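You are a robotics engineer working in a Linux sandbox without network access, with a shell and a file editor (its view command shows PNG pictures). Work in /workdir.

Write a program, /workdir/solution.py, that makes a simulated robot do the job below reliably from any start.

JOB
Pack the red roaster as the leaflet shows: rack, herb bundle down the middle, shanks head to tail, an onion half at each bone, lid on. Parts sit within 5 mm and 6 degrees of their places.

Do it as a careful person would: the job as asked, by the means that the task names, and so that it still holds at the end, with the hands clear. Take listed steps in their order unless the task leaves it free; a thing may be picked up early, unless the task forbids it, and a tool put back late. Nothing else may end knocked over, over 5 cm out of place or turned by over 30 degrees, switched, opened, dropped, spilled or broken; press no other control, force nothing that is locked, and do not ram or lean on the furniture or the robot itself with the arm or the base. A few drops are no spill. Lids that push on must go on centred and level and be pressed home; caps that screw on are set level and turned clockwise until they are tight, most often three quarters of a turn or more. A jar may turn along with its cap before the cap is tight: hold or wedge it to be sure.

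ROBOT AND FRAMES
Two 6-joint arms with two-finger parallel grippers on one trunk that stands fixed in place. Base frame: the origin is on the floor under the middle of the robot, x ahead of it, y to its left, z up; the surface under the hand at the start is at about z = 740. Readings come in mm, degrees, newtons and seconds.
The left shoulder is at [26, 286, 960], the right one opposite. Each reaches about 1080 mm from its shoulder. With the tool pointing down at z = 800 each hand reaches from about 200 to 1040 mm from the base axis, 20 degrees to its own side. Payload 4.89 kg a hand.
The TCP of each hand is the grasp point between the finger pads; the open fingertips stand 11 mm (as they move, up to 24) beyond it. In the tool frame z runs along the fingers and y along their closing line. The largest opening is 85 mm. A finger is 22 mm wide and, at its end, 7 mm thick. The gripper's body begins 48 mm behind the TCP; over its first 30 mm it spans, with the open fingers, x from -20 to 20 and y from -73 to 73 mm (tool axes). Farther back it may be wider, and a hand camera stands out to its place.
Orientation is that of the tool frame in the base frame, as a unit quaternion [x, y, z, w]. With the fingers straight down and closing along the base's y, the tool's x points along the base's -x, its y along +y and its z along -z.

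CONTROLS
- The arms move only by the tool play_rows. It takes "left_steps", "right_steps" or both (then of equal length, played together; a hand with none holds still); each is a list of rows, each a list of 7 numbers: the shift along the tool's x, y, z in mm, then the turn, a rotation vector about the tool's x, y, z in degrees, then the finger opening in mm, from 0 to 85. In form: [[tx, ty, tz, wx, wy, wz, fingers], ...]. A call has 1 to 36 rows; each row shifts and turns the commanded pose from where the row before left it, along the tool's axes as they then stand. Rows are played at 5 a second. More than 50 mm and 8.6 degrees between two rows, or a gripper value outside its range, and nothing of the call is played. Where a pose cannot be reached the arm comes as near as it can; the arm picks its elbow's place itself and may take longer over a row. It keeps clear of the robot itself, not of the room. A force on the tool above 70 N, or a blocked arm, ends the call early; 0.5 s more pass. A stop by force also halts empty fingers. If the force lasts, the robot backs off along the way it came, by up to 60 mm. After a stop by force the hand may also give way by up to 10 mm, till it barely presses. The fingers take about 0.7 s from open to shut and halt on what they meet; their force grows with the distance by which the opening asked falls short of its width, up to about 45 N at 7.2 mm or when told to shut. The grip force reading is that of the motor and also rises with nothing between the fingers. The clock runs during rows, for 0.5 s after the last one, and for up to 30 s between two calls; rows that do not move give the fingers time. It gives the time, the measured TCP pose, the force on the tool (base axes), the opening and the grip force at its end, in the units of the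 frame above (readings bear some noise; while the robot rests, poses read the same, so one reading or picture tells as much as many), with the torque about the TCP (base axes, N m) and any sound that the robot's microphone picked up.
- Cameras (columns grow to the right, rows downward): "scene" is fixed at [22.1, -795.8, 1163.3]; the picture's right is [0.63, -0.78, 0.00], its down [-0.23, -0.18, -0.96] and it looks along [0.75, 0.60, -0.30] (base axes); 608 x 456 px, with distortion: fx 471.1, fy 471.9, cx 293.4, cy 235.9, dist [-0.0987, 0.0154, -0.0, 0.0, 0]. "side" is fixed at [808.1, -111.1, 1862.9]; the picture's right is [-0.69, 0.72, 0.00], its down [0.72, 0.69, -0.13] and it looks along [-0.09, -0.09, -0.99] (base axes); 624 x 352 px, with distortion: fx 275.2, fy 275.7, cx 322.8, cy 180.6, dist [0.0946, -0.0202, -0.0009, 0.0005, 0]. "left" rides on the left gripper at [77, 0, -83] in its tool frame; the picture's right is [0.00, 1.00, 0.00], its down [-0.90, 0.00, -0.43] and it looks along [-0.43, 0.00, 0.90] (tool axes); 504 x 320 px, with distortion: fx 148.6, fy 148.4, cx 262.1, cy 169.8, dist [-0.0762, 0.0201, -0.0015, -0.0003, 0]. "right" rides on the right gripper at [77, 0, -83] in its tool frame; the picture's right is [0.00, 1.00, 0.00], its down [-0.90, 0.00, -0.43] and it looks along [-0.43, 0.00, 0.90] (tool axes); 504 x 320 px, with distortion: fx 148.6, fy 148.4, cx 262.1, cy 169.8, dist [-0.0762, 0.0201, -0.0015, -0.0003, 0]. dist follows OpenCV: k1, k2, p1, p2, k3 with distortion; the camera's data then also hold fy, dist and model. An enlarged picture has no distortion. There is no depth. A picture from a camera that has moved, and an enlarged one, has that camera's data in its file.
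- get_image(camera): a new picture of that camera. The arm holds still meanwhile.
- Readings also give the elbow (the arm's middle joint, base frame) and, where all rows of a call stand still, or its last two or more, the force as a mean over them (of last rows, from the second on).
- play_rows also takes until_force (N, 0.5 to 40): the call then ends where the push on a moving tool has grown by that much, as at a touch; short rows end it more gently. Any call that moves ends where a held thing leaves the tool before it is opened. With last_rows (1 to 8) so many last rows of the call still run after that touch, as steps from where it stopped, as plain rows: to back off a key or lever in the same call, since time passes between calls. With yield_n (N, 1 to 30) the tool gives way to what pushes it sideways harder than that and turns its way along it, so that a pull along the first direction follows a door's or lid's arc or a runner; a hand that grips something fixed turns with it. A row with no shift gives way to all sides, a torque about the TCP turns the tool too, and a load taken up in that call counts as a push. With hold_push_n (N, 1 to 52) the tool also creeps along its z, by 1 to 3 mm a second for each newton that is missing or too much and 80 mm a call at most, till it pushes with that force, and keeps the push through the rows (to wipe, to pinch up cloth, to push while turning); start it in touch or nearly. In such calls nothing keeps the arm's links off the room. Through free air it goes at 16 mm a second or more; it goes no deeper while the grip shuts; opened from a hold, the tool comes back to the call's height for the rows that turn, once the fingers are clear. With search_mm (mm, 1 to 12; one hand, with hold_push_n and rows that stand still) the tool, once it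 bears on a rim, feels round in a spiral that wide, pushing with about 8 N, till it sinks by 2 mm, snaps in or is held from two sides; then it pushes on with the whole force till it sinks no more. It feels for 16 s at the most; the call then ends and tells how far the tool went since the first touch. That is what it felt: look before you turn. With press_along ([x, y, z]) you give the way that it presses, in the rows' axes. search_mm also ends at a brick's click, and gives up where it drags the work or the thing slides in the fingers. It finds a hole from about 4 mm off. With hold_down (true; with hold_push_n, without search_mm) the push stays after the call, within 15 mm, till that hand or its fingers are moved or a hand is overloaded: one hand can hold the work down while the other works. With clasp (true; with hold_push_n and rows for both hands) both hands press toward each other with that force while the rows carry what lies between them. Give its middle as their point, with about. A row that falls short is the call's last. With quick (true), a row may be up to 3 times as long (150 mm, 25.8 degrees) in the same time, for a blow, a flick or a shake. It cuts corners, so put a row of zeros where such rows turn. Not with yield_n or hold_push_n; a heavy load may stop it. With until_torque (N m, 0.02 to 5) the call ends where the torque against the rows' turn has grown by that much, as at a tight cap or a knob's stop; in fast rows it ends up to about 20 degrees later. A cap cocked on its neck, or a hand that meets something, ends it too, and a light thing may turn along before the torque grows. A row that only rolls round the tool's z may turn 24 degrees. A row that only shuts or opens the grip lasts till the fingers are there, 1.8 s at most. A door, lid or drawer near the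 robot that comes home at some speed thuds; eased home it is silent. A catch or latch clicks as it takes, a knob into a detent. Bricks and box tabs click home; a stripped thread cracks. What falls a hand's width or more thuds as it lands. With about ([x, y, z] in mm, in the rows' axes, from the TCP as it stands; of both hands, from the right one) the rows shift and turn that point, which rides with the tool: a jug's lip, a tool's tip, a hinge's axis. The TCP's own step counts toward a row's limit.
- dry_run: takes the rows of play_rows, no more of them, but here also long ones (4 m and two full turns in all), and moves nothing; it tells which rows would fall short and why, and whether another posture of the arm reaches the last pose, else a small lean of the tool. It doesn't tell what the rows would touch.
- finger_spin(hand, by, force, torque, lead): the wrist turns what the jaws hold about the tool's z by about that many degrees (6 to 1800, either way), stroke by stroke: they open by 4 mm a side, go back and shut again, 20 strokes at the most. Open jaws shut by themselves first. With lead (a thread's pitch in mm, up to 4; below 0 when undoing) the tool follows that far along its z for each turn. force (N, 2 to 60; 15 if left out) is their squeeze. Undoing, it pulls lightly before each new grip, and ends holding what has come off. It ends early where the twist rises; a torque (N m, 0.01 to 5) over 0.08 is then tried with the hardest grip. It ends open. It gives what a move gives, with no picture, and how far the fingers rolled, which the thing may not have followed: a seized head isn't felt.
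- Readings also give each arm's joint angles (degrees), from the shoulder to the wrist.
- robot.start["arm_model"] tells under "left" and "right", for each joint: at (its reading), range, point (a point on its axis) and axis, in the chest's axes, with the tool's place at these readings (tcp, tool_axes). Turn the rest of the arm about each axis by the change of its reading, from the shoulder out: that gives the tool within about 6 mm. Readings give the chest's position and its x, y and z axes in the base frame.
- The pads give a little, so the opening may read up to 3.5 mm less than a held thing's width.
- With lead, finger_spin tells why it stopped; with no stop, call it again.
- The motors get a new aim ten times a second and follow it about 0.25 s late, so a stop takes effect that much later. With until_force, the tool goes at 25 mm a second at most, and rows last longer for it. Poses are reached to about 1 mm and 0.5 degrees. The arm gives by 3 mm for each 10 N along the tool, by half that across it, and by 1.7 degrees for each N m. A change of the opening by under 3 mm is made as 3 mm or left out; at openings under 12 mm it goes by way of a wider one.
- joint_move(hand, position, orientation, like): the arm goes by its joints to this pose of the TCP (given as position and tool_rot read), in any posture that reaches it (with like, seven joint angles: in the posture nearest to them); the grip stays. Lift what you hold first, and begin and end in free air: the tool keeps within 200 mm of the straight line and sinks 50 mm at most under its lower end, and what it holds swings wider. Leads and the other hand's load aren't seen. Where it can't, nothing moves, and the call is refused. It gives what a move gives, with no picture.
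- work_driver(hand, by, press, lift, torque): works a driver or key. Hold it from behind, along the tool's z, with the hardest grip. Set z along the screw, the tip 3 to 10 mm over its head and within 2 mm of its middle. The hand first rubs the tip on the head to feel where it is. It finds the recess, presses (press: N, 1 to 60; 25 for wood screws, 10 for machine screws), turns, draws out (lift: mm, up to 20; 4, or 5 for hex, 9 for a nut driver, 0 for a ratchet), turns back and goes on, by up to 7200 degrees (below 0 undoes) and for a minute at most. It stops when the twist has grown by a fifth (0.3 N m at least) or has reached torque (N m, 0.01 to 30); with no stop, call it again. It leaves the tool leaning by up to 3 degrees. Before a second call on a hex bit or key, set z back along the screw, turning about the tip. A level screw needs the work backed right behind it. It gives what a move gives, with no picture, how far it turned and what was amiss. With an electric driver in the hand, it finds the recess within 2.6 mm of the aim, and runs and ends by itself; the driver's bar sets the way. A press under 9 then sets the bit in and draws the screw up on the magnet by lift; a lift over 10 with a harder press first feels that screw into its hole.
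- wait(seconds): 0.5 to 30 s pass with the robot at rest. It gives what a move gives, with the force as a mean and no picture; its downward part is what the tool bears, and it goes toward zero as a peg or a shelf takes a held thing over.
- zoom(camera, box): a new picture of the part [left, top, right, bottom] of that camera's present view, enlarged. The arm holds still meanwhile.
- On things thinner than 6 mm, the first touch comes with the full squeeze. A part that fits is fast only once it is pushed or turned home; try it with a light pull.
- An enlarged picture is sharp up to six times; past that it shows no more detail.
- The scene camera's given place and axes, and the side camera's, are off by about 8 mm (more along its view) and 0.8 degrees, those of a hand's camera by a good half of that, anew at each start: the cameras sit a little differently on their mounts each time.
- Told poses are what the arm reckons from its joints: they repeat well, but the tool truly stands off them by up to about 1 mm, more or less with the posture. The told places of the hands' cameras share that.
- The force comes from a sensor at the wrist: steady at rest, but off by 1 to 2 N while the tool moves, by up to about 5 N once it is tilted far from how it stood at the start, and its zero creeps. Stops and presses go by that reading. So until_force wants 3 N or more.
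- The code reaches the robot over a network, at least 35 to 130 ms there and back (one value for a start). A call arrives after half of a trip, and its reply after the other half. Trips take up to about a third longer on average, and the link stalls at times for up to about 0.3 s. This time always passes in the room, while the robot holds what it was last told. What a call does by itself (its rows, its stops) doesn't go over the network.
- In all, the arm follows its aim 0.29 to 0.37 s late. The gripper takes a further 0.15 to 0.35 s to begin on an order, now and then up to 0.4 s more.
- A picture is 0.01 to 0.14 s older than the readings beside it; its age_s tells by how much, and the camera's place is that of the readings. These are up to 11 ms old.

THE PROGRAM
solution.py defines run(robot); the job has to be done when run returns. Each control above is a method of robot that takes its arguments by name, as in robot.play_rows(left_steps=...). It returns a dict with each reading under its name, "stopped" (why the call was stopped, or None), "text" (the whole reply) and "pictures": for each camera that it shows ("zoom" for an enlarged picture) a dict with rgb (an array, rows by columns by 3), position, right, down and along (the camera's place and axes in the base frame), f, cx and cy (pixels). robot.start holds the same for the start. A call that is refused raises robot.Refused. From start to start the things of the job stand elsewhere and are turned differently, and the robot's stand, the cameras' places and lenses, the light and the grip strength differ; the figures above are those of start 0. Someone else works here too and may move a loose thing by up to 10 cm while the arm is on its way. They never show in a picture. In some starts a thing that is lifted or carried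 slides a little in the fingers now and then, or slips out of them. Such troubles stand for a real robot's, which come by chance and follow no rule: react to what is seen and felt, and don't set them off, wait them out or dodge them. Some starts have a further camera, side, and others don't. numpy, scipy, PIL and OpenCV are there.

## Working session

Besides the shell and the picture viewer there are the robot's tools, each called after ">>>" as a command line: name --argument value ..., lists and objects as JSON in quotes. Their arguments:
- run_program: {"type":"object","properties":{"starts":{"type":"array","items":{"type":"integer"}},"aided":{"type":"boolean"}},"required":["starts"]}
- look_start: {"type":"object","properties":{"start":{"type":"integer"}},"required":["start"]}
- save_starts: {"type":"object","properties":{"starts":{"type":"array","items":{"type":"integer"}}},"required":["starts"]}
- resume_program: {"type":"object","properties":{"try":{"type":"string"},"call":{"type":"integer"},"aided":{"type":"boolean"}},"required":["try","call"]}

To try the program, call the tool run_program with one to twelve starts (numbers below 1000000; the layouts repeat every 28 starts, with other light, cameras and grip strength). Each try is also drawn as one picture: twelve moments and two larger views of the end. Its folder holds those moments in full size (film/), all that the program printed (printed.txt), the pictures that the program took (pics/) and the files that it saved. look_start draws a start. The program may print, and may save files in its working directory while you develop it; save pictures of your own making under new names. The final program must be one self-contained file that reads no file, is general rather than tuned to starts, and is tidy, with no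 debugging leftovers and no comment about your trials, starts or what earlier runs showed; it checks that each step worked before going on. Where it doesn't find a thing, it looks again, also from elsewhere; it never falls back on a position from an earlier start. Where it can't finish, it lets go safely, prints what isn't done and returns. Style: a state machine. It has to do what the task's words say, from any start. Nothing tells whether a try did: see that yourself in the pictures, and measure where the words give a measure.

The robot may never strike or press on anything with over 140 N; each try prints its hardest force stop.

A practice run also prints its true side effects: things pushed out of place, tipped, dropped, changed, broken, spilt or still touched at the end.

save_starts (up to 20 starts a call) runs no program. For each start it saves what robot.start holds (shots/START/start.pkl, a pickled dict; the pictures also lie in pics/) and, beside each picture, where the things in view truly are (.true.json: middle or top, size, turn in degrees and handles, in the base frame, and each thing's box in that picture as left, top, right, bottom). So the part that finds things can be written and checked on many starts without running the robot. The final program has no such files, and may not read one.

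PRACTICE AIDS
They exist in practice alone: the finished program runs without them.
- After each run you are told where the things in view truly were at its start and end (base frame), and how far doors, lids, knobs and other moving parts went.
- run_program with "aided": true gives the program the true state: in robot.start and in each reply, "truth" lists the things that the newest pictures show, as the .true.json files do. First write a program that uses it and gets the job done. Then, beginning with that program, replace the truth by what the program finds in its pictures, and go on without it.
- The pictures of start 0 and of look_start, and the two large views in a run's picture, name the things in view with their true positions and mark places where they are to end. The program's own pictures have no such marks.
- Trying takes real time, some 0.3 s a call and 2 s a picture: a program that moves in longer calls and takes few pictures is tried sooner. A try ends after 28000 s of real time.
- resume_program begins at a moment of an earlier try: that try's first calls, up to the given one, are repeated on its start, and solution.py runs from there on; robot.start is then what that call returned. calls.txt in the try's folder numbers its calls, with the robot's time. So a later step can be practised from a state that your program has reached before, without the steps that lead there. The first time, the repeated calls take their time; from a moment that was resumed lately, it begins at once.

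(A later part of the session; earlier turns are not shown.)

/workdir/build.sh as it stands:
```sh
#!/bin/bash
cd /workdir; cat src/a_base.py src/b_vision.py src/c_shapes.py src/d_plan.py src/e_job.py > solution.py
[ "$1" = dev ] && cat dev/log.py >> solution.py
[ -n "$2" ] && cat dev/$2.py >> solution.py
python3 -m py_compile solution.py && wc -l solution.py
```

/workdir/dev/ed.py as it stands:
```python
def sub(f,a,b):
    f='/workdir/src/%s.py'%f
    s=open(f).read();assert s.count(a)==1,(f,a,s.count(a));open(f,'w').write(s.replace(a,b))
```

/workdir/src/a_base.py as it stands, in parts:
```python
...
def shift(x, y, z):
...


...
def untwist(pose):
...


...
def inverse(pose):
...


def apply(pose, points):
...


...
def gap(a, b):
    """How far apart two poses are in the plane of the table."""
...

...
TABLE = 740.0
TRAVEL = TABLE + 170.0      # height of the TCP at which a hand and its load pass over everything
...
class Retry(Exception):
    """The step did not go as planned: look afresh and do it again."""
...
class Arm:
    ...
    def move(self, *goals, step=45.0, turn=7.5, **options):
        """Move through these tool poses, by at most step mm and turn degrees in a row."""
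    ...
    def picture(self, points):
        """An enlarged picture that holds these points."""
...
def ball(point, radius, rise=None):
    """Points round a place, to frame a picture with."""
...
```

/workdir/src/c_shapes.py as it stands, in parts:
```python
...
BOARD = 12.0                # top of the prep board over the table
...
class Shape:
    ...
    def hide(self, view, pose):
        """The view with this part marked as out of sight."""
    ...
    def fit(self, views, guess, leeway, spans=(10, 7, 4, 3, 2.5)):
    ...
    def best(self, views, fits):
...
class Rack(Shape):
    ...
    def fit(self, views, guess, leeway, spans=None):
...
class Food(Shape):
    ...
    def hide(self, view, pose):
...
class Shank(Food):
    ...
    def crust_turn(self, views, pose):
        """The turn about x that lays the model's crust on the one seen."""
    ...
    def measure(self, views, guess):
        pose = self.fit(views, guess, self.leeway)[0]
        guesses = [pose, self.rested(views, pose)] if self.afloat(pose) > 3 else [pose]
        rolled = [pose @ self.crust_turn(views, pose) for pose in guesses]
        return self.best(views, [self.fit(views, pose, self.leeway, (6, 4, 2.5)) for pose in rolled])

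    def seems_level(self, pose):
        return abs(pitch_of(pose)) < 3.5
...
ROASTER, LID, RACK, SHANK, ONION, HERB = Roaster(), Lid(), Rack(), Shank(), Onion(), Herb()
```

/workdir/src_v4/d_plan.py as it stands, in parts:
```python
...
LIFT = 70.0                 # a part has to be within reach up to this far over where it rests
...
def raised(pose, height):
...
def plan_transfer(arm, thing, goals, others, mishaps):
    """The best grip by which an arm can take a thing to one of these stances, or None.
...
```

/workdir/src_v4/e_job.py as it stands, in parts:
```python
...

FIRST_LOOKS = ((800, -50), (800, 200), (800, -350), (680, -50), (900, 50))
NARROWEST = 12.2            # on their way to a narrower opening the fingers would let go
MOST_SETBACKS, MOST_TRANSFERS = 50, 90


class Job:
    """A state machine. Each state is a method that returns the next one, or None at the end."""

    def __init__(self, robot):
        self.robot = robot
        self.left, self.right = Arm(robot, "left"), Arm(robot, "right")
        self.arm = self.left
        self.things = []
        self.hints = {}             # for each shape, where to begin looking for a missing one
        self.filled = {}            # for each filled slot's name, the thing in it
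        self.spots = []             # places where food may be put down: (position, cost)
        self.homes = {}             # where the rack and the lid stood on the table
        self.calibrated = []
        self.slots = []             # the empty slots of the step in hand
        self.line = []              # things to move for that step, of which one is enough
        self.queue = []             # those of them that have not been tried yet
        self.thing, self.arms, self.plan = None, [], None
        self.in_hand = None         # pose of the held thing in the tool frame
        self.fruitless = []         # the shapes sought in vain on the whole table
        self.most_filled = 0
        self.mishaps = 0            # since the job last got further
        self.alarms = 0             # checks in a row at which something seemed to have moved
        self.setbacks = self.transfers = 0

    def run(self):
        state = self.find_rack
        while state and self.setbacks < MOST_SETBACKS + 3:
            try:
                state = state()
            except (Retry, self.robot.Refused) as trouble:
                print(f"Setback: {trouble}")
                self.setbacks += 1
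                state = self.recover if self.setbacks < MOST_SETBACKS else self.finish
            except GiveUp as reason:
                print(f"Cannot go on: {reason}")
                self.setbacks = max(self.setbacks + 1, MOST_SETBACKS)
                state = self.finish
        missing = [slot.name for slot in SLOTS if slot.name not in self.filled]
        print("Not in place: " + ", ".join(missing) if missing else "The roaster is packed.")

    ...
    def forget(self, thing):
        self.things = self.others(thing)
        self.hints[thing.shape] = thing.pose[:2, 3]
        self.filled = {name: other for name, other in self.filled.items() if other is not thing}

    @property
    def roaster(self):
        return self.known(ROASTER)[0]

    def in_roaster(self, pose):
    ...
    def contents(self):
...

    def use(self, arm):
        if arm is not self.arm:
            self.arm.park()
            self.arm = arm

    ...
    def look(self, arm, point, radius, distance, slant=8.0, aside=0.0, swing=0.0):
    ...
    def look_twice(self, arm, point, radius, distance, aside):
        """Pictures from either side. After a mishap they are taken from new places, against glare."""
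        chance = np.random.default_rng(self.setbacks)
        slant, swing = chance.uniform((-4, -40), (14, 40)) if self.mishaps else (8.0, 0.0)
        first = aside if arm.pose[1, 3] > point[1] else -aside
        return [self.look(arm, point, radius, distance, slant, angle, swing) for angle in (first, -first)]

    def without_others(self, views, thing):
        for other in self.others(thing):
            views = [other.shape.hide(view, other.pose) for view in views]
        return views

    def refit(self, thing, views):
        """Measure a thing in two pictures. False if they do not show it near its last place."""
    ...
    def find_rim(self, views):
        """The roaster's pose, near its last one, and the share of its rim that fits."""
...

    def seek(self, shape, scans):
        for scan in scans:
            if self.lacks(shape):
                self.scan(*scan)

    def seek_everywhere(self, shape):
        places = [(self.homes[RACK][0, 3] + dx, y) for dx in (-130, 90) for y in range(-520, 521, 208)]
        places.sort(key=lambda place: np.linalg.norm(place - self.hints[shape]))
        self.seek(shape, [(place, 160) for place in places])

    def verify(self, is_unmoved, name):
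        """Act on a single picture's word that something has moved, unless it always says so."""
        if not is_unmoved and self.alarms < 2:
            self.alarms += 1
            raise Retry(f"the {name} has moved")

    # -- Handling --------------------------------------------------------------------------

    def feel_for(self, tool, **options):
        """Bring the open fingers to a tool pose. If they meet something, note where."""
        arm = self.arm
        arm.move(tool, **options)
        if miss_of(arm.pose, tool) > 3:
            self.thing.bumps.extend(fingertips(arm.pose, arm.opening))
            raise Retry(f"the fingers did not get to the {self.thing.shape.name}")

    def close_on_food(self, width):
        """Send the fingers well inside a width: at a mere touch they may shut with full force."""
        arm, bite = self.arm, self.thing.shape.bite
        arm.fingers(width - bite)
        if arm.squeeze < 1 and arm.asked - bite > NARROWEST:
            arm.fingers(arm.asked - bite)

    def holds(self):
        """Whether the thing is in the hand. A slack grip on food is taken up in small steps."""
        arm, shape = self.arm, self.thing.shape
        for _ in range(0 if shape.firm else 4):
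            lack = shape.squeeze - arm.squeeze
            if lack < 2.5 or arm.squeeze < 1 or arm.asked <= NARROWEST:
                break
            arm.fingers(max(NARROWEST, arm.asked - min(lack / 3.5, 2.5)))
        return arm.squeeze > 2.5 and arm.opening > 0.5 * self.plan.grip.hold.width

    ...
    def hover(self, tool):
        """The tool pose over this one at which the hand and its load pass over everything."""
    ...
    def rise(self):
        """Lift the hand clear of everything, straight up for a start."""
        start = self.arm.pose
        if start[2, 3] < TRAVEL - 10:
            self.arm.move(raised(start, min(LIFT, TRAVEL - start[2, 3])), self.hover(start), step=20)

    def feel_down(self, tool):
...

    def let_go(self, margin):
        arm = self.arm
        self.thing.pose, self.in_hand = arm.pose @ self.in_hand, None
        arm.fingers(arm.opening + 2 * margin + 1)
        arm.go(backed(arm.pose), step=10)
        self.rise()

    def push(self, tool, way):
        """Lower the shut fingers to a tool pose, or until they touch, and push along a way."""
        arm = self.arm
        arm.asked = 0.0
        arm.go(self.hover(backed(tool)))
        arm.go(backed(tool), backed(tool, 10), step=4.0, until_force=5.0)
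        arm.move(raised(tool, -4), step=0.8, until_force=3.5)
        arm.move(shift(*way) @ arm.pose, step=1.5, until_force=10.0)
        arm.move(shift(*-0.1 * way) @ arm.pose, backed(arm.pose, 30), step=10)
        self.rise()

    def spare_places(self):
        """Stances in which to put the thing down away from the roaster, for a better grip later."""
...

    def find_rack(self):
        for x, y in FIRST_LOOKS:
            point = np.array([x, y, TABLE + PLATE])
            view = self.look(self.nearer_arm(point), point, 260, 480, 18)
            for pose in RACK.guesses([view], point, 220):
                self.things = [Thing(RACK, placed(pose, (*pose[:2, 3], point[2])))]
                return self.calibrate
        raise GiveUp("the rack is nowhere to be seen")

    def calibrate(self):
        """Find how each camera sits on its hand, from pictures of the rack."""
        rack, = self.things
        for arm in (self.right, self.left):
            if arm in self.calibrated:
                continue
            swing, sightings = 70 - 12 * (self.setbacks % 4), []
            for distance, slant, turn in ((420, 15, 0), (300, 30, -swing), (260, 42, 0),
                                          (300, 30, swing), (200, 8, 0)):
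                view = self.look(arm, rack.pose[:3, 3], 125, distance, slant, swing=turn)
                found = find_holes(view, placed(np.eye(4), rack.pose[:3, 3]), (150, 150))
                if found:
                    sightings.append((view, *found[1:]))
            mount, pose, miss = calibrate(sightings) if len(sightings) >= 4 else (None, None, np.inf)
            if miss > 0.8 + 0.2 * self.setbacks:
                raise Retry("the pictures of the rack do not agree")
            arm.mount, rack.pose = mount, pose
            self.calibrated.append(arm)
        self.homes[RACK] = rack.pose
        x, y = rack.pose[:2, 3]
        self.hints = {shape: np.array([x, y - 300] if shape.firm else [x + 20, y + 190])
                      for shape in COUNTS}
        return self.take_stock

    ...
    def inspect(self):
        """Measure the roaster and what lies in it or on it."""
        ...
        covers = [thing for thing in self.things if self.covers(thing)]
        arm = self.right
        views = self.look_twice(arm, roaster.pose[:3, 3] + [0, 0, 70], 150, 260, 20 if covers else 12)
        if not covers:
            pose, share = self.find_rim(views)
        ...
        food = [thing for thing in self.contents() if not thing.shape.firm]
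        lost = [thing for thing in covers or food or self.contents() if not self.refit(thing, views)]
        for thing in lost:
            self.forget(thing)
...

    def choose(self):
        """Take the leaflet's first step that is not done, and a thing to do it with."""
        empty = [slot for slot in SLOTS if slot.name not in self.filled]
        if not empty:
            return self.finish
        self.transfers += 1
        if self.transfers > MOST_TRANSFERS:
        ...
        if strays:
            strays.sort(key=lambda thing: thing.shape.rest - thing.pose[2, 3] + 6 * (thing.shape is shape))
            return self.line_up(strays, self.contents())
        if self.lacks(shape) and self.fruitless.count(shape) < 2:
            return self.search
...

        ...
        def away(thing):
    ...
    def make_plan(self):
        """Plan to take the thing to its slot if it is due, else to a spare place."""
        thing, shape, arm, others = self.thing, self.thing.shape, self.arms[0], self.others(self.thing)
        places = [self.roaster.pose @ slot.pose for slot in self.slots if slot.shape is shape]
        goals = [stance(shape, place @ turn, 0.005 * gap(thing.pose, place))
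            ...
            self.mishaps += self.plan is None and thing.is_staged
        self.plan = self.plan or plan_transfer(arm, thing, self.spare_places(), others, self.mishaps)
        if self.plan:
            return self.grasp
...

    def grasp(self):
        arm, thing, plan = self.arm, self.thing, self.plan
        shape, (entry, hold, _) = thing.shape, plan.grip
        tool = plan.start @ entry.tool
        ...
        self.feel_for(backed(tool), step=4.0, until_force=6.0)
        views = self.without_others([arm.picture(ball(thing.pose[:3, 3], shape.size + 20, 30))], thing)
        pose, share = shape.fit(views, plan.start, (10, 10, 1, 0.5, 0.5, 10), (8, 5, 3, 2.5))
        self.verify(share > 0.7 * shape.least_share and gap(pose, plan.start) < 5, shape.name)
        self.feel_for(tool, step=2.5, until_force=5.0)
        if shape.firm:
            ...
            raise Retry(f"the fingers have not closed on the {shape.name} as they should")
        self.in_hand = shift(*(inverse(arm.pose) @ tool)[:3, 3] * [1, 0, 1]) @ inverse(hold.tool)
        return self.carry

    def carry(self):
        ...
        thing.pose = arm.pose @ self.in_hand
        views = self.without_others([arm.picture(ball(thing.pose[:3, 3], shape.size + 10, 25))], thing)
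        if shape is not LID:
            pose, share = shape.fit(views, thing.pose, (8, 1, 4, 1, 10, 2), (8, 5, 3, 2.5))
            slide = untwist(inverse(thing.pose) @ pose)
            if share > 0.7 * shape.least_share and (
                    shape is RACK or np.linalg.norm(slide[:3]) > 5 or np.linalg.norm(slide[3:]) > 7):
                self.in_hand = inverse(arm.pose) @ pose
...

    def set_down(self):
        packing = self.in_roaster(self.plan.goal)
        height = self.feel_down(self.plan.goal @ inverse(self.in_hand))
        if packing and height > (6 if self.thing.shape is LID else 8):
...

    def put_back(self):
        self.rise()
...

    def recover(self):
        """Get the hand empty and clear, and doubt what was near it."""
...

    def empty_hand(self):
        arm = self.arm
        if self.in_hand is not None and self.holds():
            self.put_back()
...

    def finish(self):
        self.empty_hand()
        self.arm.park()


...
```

```bash
cd /workdir && python3 - <<'E'
exec(open('/workdir/dev/ed.py').read())
sub('c_shapes','''        rolled = [pose @ self.crust_turn(views, pose) for pose in guesses]
        return self.best(views, [self.fit(views, pose, self.leeway, (6, 4, 2.5)) for pose in rolled])
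''','''        rolled = [pose @ self.crust_turn(views, pose) for pose in guesses]
        fits = [self.fit(views, pose, self.leeway, (6, 4, 2.5)) for pose in rolled]
        return self.best(views, fits)
''')
J='e_job'
sub(J,'''FIRST_LOOKS = ((800, -50), (800, 200), (800, -350), (680, -50), (900, 50))
NARROWEST = 12.2            # on their way to a narrower opening the fingers would let go
''','''FIRST_LOOKS = ((800, -50), (800, 200), (800, -350), (680, -50), (900, 50))  # all over the table
RACK_LOOKS = ((420, 15, 0), (300, 30, -1), (260, 42, 0), (300, 30, 1), (200, 8, 0))
NARROWEST = 12.2            # on their way to a narrower opening the fingers would let go
''')
sub(J,'''RACK_LOOKS = ((420, 15, 0), (300, 30, -1), (260, 42, 0), (300, 30, 1), (200, 8, 0))
''','''RACK_LOOKS = ((420, 15, 0), (300, 30, -1), (260, 42, 0), (300, 30, 1),      # distance, slant, side
              (200, 8, 0))
''')
sub(J,'''    """A state machine. Each state is a method that returns the next one, or None at the end."""
''','''    """A state machine. Each state is a method that returns the next one, or None at the end.

        find_rack -> calibrate -> take_stock -> inspect -> choose -> finish
        choose -> aim -> measure -> make_plan -> grasp -> carry -> set_down -> inspect
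        choose -> search -> inspect          the part that is due has not been seen
        aim -> nudge                         there is no grip on it
        any state -> recover -> take_stock   a check has failed
    """
''')
sub(J,'''        self.thing, self.arms, self.plan = None, [], None
''','''        self.thing = None           # the one whose turn it is
        self.arms = []              # the arms that may take it, the better one first
        self.plan = None
''')
sub(J,'''        self.things = self.others(thing)
        self.hints[thing.shape] = thing.pose[:2, 3]
        self.filled = {name: other for name, other in self.filled.items() if other is not thing}
''','''        self.things = self.others(thing)
        self.hints[thing.shape] = thing.pose[:2, 3]
        self.vacate(thing)

    def vacate(self, thing):
        self.filled = {name: other for name, other in self.filled.items() if other is not thing}
''')
sub(J,'''    def use(self, arm):
''','''    def use(self, arm):
        """One arm works at a time, with the other one out of its way."""
''')
sub(J,'''        """Pictures from either side. After a mishap they are taken from new places, against glare."""
        chance = np.random.default_rng(self.setbacks)
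        slant, swing = chance.uniform((-4, -40), (14, 40)) if self.mishaps else (8.0, 0.0)
        first = aside if arm.pose[1, 3] > point[1] else -aside
        return [self.look(arm, point, radius, distance, slant, angle, swing) for angle in (first, -first)]
''','''        """A picture from either side; after a mishap from new places, in case of glare."""
        chance = np.random.default_rng(self.setbacks)
        slant, swing = chance.uniform((-4, -40), (14, 40)) if self.mishaps else (8.0, 0.0)
        first = aside if arm.pose[1, 3] > point[1] else -aside
        return [self.look(arm, point, radius, distance, slant, angle, swing)
                for angle in (first, -first)]
''')
sub(J,'''    def without_others(self, views, thing):
''','''    def without_others(self, views, thing):
        """The views with all other food marked as out of sight."""
''')
sub(J,'''    def seek(self, shape, scans):
''','''    def seek(self, shape, scans):
        """Make these scans, for as long as a thing of this shape is missing."""
''')
sub(J,'''        places = [(self.homes[RACK][0, 3] + dx, y) for dx in (-130, 90) for y in range(-520, 521, 208)]
''','''        x = self.homes[RACK][0, 3]
        places = list(itertools.product((x - 130, x + 90), range(-520, 521, 208)))
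''')
sub(J,'''            raise Retry(f"the {name} has moved")
''','''            raise Retry(f"the {name} has moved")

    def glance(self, border):
        """One picture of the thing whose turn it is, from where the hand stands."""
        thing = self.thing
        view = self.arm.picture(ball(thing.pose[:3, 3], thing.shape.size + border, 30))
        return self.without_others([view], thing)

    def check_thing(self):
        """See that the thing still lies where it is to be gripped."""
        shape, start = self.thing.shape, self.plan.start
        pose, share = shape.fit(self.glance(20), start, (10, 10, 1, 0.5, 0.5, 10), (8, 5, 3, 2.5))
        self.verify(share > 0.7 * shape.least_share and gap(pose, start) < 5, shape.name)

    def check_load(self):
        """See whether the thing has slid in the fingers, and allow for that."""
        shape, guess = self.thing.shape, self.thing.pose
        pose, share = shape.fit(self.glance(10), guess, (8, 1, 4, 1, 10, 2), (8, 5, 3, 2.5))
        slide, turn = np.linalg.norm(untwist(inverse(guess) @ pose).reshape(2, 3), axis=1)
        if share > 0.7 * shape.least_share and (shape is RACK or slide > 5 or turn > 7):
            self.in_hand = inverse(self.arm.pose) @ pose

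    def check_roaster(self):
        """See that the roaster still stands under the food in the hand."""
        view = self.arm.picture(apply(self.roaster.pose, ROASTER.points))
        pose, share = self.find_rim([self.thing.shape.hide(view, self.thing.pose)])
        self.verify(share > 0.35 and gap(pose, self.roaster.pose) < 5, ROASTER.name)
''')
sub(J,'''            self.arm.move(raised(start, min(LIFT, TRAVEL - start[2, 3])), self.hover(start), step=20)
''','''            over = raised(start, min(LIFT, TRAVEL - start[2, 3]))
            self.arm.move(over, self.hover(start), step=20)
''')
sub(J,'''    def let_go(self, margin):
''','''    def let_go(self, margin):
        """Open each finger by a margin, and take the hand away."""
''')
sub(J,'''    def find_rack(self):
''','''    def find_rack(self):
        """Look over the table for the rack's grid of holes."""
''')
sub(J,'''            for distance, slant, turn in ((420, 15, 0), (300, 30, -swing), (260, 42, 0),
                                          (300, 30, swing), (200, 8, 0)):
                view = self.look(arm, rack.pose[:3, 3], 125, distance, slant, swing=turn)
''','''            for distance, slant, side in RACK_LOOKS:
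                view = self.look(arm, rack.pose[:3, 3], 125, distance, slant, swing=side * swing)
''')
sub(J,'''            mount, pose, miss = calibrate(sightings) if len(sightings) >= 4 else (None, None, np.inf)
''','''            if len(sightings) < 4:
                raise Retry("too few pictures show the rack")
            mount, pose, miss = calibrate(sightings)
''')
sub(J,'''        arm = self.right
        views = self.look_twice(arm, roaster.pose[:3, 3] + [0, 0, 70], 150, 260, 20 if covers else 12)
''','''        middle = roaster.pose[:3, 3] + [0, 0, 70]
        views = self.look_twice(self.right, middle, 150, 260, 20 if covers else 12)
''')
sub(J,'''        lost = [thing for thing in covers or food or self.contents() if not self.refit(thing, views)]
''','''        on_top = covers or food or self.contents()
        lost = [thing for thing in on_top if not self.refit(thing, views)]
''')
sub(J,'''        """Take the leaflet's first step that is not done, and a thing to do it with."""
''','''        """Take the leaflet's first step that is not done, and a thing to do it with.

        What lies askew in the roaster, or belongs to a later step, is moved first, from the top.
        """
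''')
sub(J,'''            strays.sort(key=lambda thing: thing.shape.rest - thing.pose[2, 3] + 6 * (thing.shape is shape))
''','''            strays.sort(key=lambda thing: thing.shape.rest - thing.pose[2, 3]
                        + 6 * (thing.shape is shape))
''')
sub(J,'''        thing, shape, arm, others = self.thing, self.thing.shape, self.arms[0], self.others(self.thing)
''','''        arm, thing, shape = self.arms[0], self.thing, self.thing.shape
        others = self.others(thing)
''')
sub(J,'''        self.plan = self.plan or plan_transfer(arm, thing, self.spare_places(), others, self.mishaps)
''','''        if not self.plan:
            self.plan = plan_transfer(arm, thing, self.spare_places(), others, self.mishaps)
''')
sub(J,'''    def grasp(self):
''','''    def grasp(self):
        """Close the fingers on the thing, and check their opening and their force."""
''')
sub(J,'''        views = self.without_others([arm.picture(ball(thing.pose[:3, 3], shape.size + 20, 30))], thing)
        pose, share = shape.fit(views, plan.start, (10, 10, 1, 0.5, 0.5, 10), (8, 5, 3, 2.5))
        self.verify(share > 0.7 * shape.least_share and gap(pose, plan.start) < 5, shape.name)
''','''        self.check_thing()
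''')
sub(J,'''        self.in_hand = shift(*(inverse(arm.pose) @ tool)[:3, 3] * [1, 0, 1]) @ inverse(hold.tool)
''','''        x, _, z = (inverse(arm.pose) @ tool)[:3, 3]     # along y the fingers have centred it
        self.in_hand = shift(x, 0, z) @ inverse(hold.tool)
''')
sub(J,'''        if not shape.firm and thing.is_level and thing.pose[2, 3] > TABLE + shape.rest + 6 \\
                and not self.in_roaster(thing.pose):
            self.spots.append(((*thing.pose[:2, 3], TABLE + BOARD), 3.0))
        self.forget(thing)
        self.things.append(thing)
''','''        is_raised = thing.is_level and thing.pose[2, 3] - shape.rest > TABLE + BOARD / 2
        if is_raised and not shape.firm and not self.in_roaster(thing.pose):
            self.spots.append(((*thing.pose[:2, 3], TABLE + BOARD), 3.0))
        self.vacate(thing)
''')
s=open('src/e_job.py').read()
i=s.index("        views = self.without_others([arm.picture(ball(thing.pose[:3, 3], shape.size + 10, 25))], thing)");k=s.index("        self.alarms = 0\n        return self.set_down")
s=s[:i]+'''        if shape is not LID:
            self.check_load()
        if not shape.firm and self.in_roaster(self.plan.goal):
            self.check_roaster()
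'''+s[k:]
open('src/e_job.py','w').write(s)
sub(J,'''    def set_down(self):
''','''    def set_down(self):
        """Lower the thing until it rests. In the roaster it is let go only at its right height."""
''')
s=open('src/e_job.py').read()
i=s.index('    def put_back(self)');k=s.index('    def recover(self)');pb=s[i:k];s=s[:i]+s[k:]
i=s.index('    def empty_hand(self)');k=s.index('    def finish(self)');eh=s[i:k];s=s[:i]+s[k:]
eh=eh.replace('''    def empty_hand(self):
''','''    def empty_hand(self):
        """Put back what the hand holds, or note where it was lost; then lift the hand clear."""
''')
i=s.index('    def push(self');s=s[:i]+pb+eh+s[i:]
s=s.replace('''    def finish(self):
''','''    def finish(self):
        """Leave the hands empty and clear of everything."""
''')
open('src/e_job.py','w').write(s)
E
awk 'length>100{print FILENAME":"FNR": "length": "$0}' src/*.py; ./build.sh dev; sed -n 330,600p src/e_job.py
```

```text
2060 solution.py
        """Stances in which to put the thing down away from the roaster, for a better grip later."""
        thing, shape = self.thing, self.thing.shape
        if shape.firm:
            return [stance(shape, self.homes[shape] @ turn) for turn in shape.turns()
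                    if shape in self.homes]
        chance, stances = np.random.default_rng(self.transfers), []
        yaws = [yaw_of(self.roaster.pose @ slot.pose) for slot in self.slots if slot.shape is shape]
        for (spot, cost), (laying, lean_cost), yaw in itertools.product(
                self.spots, shape.layings(thing.pose), range(0, 360, 30)):
            pose = raised(level(*spot, yaw), -apply(laying, shape.points)[:, 2].min()) @ laying
            turn = min((abs(wrap(yaw - wanted, shape.period)) for wanted in yaws), default=0)
            cost += lean_cost + 0.008 * turn + chance.uniform(0, 0.4 * self.mishaps)
            if clearance(apply(pose, shape.points[::7]), self.others(thing)) > 8:
                stances.append(Stance(cost, pose, spot[2]))
        return stances

    # -- States ----------------------------------------------------------------------------

    def find_rack(self):
        """Look over the table for the rack's grid of holes."""
        for x, y in FIRST_LOOKS:
            point = np.array([x, y, TABLE + PLATE])
            view = self.look(self.nearer_arm(point), point, 260, 480, 18)
            for pose in RACK.guesses([view], point, 220):
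                self.things = [Thing(RACK, placed(pose, (*pose[:2, 3], point[2])))]
                return self.calibrate
        raise GiveUp("the rack is nowhere to be seen")

    def calibrate(self):
        """Find how each camera sits on its hand, from pictures of the rack."""
        rack, = self.things
        for arm in (self.right, self.left):
            if arm in self.calibrated:
                continue
            swing, sightings = 70 - 12 * (self.setbacks % 4), []
            for distance, slant, side in RACK_LOOKS:
                view = self.look(arm, rack.pose[:3, 3], 125, distance, slant, swing=side * swing)
                found = find_holes(view, placed(np.eye(4), rack.pose[:3, 3]), (150, 150))
                if found:
                    sightings.append((view, *found[1:]))
            if len(sightings) < 4:
                raise Retry("too few pictures show the rack")
            mount, pose, miss = calibrate(sightings)
            if miss > 0.8 + 0.2 * self.setbacks:
                raise Retry("the pictures of the rack do not agree")
            arm.mount, rack.pose = mount, pose
            self.calibrated.append(arm)
        self.homes[RACK] = rack.pose
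        x, y = rack.pose[:2, 3]
        self.hints = {shape: np.array([x, y - 300] if shape.firm else [x + 20, y + 190])
                      for shape in COUNTS}
        return self.take_stock

    def take_stock(self):
        """Look for what is missing, where it is likeliest to be."""
        x, y = self.homes[RACK][:2, 3]
        for shape in reversed(COUNTS):
            place = np.minimum(self.hints[shape], [x + 160, 560])
            self.seek(shape, [(place, 240), (place, 130)])
        self.seek_everywhere(ROASTER)
        if self.lacks(ROASTER):
            raise GiveUp("the roaster is nowhere to be seen")
        if not self.spots:
            near = max(self.roaster.pose[0, 3] - 70, x - 105)
            self.spots = [((near + dx, y, TABLE), dx / 60) for dx in (0, 70, 140)]
        return self.inspect

    def inspect(self):
        """Measure the roaster and what lies in it or on it."""
        roaster = self.roaster
        covers = [thing for thing in self.things if self.covers(thing)]
        middle = roaster.pose[:3, 3] + [0, 0, 70]
        views = self.look_twice(self.right, middle, 150, 260, 20 if covers else 12)
        if not covers:
            pose, share = self.find_rim(views)
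            if share < ROASTER.least_share:
                self.forget(roaster)
                raise Retry("the roaster is not where it was")
            self.move_roaster(pose)
        food = [thing for thing in self.contents() if not thing.shape.firm]
        on_top = covers or food or self.contents()
        lost = [thing for thing in on_top if not self.refit(thing, views)]
        for thing in lost:
            self.forget(thing)
        if lost:
            raise Retry(f"the {lost[0].shape.name} is not where it was in the roaster")
        self.filled = {slot.name: thing for slot in SLOTS for thing in self.contents()
                       if self.fills(thing, slot)}
        return self.choose

    def choose(self):
        """Take the leaflet's first step that is not done, and a thing to do it with.

        What lies askew in the roaster, or belongs to a later step, is moved first, from the top.
        """
        empty = [slot for slot in SLOTS if slot.name not in self.filled]
        if not empty:
            return self.finish
        self.transfers += 1
        if self.transfers > MOST_TRANSFERS:
            raise GiveUp("too many attempts")
        if len(self.filled) > self.most_filled:
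            self.most_filled, self.mishaps = len(self.filled), 0
        shape = empty[0].shape
        self.slots = [slot for slot in empty if slot.shape is shape]
        later = SLOTS[SLOTS.index(self.slots[-1]) + 1:]
        for slot in later:
            if slot.shape is not shape:
                self.filled.pop(slot.name, None)
        loose = [thing for thing in self.things if thing not in self.filled.values()]
        strays = [thing for thing in self.contents() if thing in loose]
        if strays:
            strays.sort(key=lambda thing: thing.shape.rest - thing.pose[2, 3]
                        + 6 * (thing.shape is shape))
            return self.line_up(strays, self.contents())
        if self.lacks(shape) and self.fruitless.count(shape) < 2:
            return self.search
        wanted = sorted((thing for thing in loose if thing.shape is shape),
                        key=lambda thing: gap(thing.pose, self.roaster.pose))
        if not wanted:
            raise GiveUp(f"no {shape.name} is to be seen")
        return self.line_up(wanted[:1], loose)

    def search(self):
        """Look in the roaster and all over the table for the part that is needed next."""
        shape, middle = self.slots[0].shape, self.roaster.pose[:2, 3]
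        self.seek(shape, [(middle, 110, 8), (middle, 110, 22)])
        self.seek_everywhere(shape)
        if self.lacks(shape):
            self.fruitless.append(shape)
        return self.inspect

    def line_up(self, wanted, neighbours):
        """Line up the things that should be moved, then the food that may be in their way."""
        def away(thing):
            return gap(thing.pose, wanted[0].pose)

        self.line = wanted + sorted((thing for thing in neighbours if thing not in wanted
                                     and not thing.shape.firm and away(thing) < 110), key=away)
        self.queue = [thing for thing in self.line if len(thing.bumps) < 6]
        return self.aim

    def aim(self):
        """Turn to the next thing in the queue, and rank the arms for it."""
        if not self.queue:
            return self.nudge
        thing = self.thing = self.queue.pop(0)
        first = self.right if thing.shape.firm else self.nearer_arm(thing.pose[:3, 3])
        self.arms = [first, self.left if first is self.right else self.right]
        return self.measure

    def nudge(self):
        """Nothing in the line can be gripped: push a piece of food toward free room."""
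        for thing in self.line:
            thing.bumps = []
        food = [thing for thing in self.line if not thing.shape.firm]
        for thing in sorted(food, key=lambda thing: (thing.nudges, thing.shape.rest)):
            is_inside = self.in_roaster(thing.pose)
            self.use(self.right if is_inside else self.nearer_arm(thing.pose[:3, 3]))
            target = self.roaster.pose if is_inside else shift(*self.spots[0][0])
            plan = plan_nudge(self.arm, thing, self.others(thing), target, self.mishaps)
            if plan:
                thing.nudges += 1
                self.push(*plan)
                break
        raise Retry(f"no grip on the {self.line[0].shape.name}")

    def measure(self):
        """Look closely at the thing, with the camera of the arm that is to take it."""
        thing, shape = self.thing, self.thing.shape
        if self.in_roaster(thing.pose):
            thing.corrections += 1
            self.arms = [self.right]
            self.use(self.right)
            return self.make_plan
        views = self.look_twice(self.arms[0], thing.pose[:3, 3], shape.size + 25,
                                max(230, 190 + shape.size), 20 if shape.firm else 25)
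        before = thing.pose
        if not self.refit(thing, views):
            self.forget(thing)
            print(f"The {shape.name} is not where it was.")
            return self.take_stock
        if gap(before, thing.pose) > 15:
            return self.choose
        if shape.firm and thing.is_level and thing.pose[2, 3] < TABLE + 20:
            self.homes[shape] = thing.pose
        return self.make_plan

    def make_plan(self):
        """Plan to take the thing to its slot if it is due, else to a spare place."""
        arm, thing, shape = self.arms[0], self.thing, self.thing.shape
        others = self.others(thing)
        places = [self.roaster.pose @ slot.pose for slot in self.slots if slot.shape is shape]
        goals = [stance(shape, place @ turn, 0.005 * gap(thing.pose, place))
                 for place in places for turn in shape.turns()]
        is_ready = shape is RACK or (not self.covers(thing) if shape is LID else thing.is_level)
        self.plan = None
        if goals and is_ready and arm is self.right and thing not in self.filled.values():
            self.plan = plan_transfer(arm, thing, goals, others, self.mishaps)
            self.mishaps += self.plan is None and thing.is_staged
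        if not self.plan:
            self.plan = plan_transfer(arm, thing, self.spare_places(), others, self.mishaps)
        if self.plan:
            return self.grasp
        self.arms.pop(0)
        return self.measure if self.arms else self.aim

    def grasp(self):
        """Close the fingers on the thing, and check their opening and their force."""
        arm, thing, plan = self.arm, self.thing, self.plan
        shape, (entry, hold, _) = thing.shape, plan.grip
        tool = plan.start @ entry.tool
        arm.asked = entry.width + 2 * plan.pick_margin
        arm.go(self.hover(backed(tool)))
        self.feel_for(backed(tool), step=4.0, until_force=6.0)
        self.check_thing()
        self.feel_for(tool, step=2.5, until_force=5.0)
        if shape.firm:
            arm.fingers(0)
        else:
            self.close_on_food(hold.width)
        if not self.holds() or not hold.width - 9 < arm.opening < entry.width + 6:
            thing.bumps.extend(fingertips(arm.pose, arm.opening))
            raise Retry(f"the fingers have not closed on the {shape.name} as they should")
        x, _, z = (inverse(arm.pose) @ tool)[:3, 3]     # along y the fingers have centred it
        self.in_hand = shift(x, 0, z) @ inverse(hold.tool)
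        return self.carry

    def carry(self):
        """Bring the thing over its goal, and see that both are still as they were."""
        arm, thing, shape = self.arm, self.thing, self.thing.shape
        is_raised = thing.is_level and thing.pose[2, 3] - shape.rest > TABLE + BOARD / 2
        if is_raised and not shape.firm and not self.in_roaster(thing.pose):
            self.spots.append(((*thing.pose[:2, 3], TABLE + BOARD), 3.0))
        self.vacate(thing)
        thing.bumps = []
        arm.go(raised(arm.pose, LIFT), self.hover(arm.pose), step=20)
        self.check_hold()
        arm.go(self.hover(self.plan.goal @ inverse(self.in_hand)), step=30, turn=6)
        self.check_hold()
        thing.pose = arm.pose @ self.in_hand
        if shape is not LID:
            self.check_load()
        if not shape.firm and self.in_roaster(self.plan.goal):
            self.check_roaster()
        self.alarms = 0
        return self.set_down

    def set_down(self):
        """Lower the thing until it rests. In the roaster it is let go only at its right height."""
        packing = self.in_roaster(self.plan.goal)
        height = self.feel_down(self.plan.goal @ inverse(self.in_hand))
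        if packing and height > (6 if self.thing.shape is LID else 8):
            raise Retry(f"the {self.thing.shape.name} met something over its place")
        self.let_go(self.plan.put_margin)
        self.thing.is_staged = not packing
        is_near = packing or self.in_roaster(self.plan.start) or self.thing.shape.firm
        return self.inspect if is_near else self.choose

    def recover(self):
        """Get the hand empty and clear, and doubt what was near it."""
        if len(self.calibrated) < 2:
            return self.find_rack
        self.empty_hand()
        self.mishaps += 1
        return self.take_stock

    def finish(self):
        """Leave the hands empty and clear of everything."""
        self.empty_hand()
        self.arm.park()
```

```bash
cd /workdir && python3 - <<'E'
exec(open('/workdir/dev/ed.py').read())
J='e_job'
sub(J,'''            except (Retry, self.robot.Refused) as trouble:''','''            except (Retry, self.robot.Refused, *BAD_FITS) as trouble:''')
sub(J,'''MOST_SETBACKS, MOST_TRANSFERS = 50, 90
''','''MOST_SETBACKS, MOST_TRANSFERS = 50, 90
BAD_FITS = (ValueError, cv2.error)      # what a fit to a picture with nothing in it may raise
''')
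E
./build.sh dev; (timeout 500 python3 dev/t41.py 2>&1 | tail -8)
```

```text
2061 solution.py
measure shank 40 ok 40 level 40 rms 1.44 max 3.47 mean [ 0.36  0.3  -0.02] share 0.91 min 0.76
measure onion half 26 ok 26 level 26 rms 0.96 max 1.74 mean [ 0.13 -0.03  0.01] share 0.81 min 0.71
measure herb bundle 15 ok 15 level 15 rms 1.33 max 2.42 mean [ 0.2  -0.09 -0.  ] share 0.88 min 0.79
inspect shank 36 ok 36 level 36 rms 1.50 max 2.54 mean [ 0.1  -0.64  0.2 ] share 0.80 min 0.70
inspect onion half 9 ok 9 level 9 rms 0.97 max 1.73 mean [ 0.04 -0.17  0.2 ] share 0.84 min 0.68
inspect herb bundle 40 ok 40 level 40 rms 1.16 max 1.91 mean [0.26 0.1  0.2 ] share 0.93 min 0.67
```

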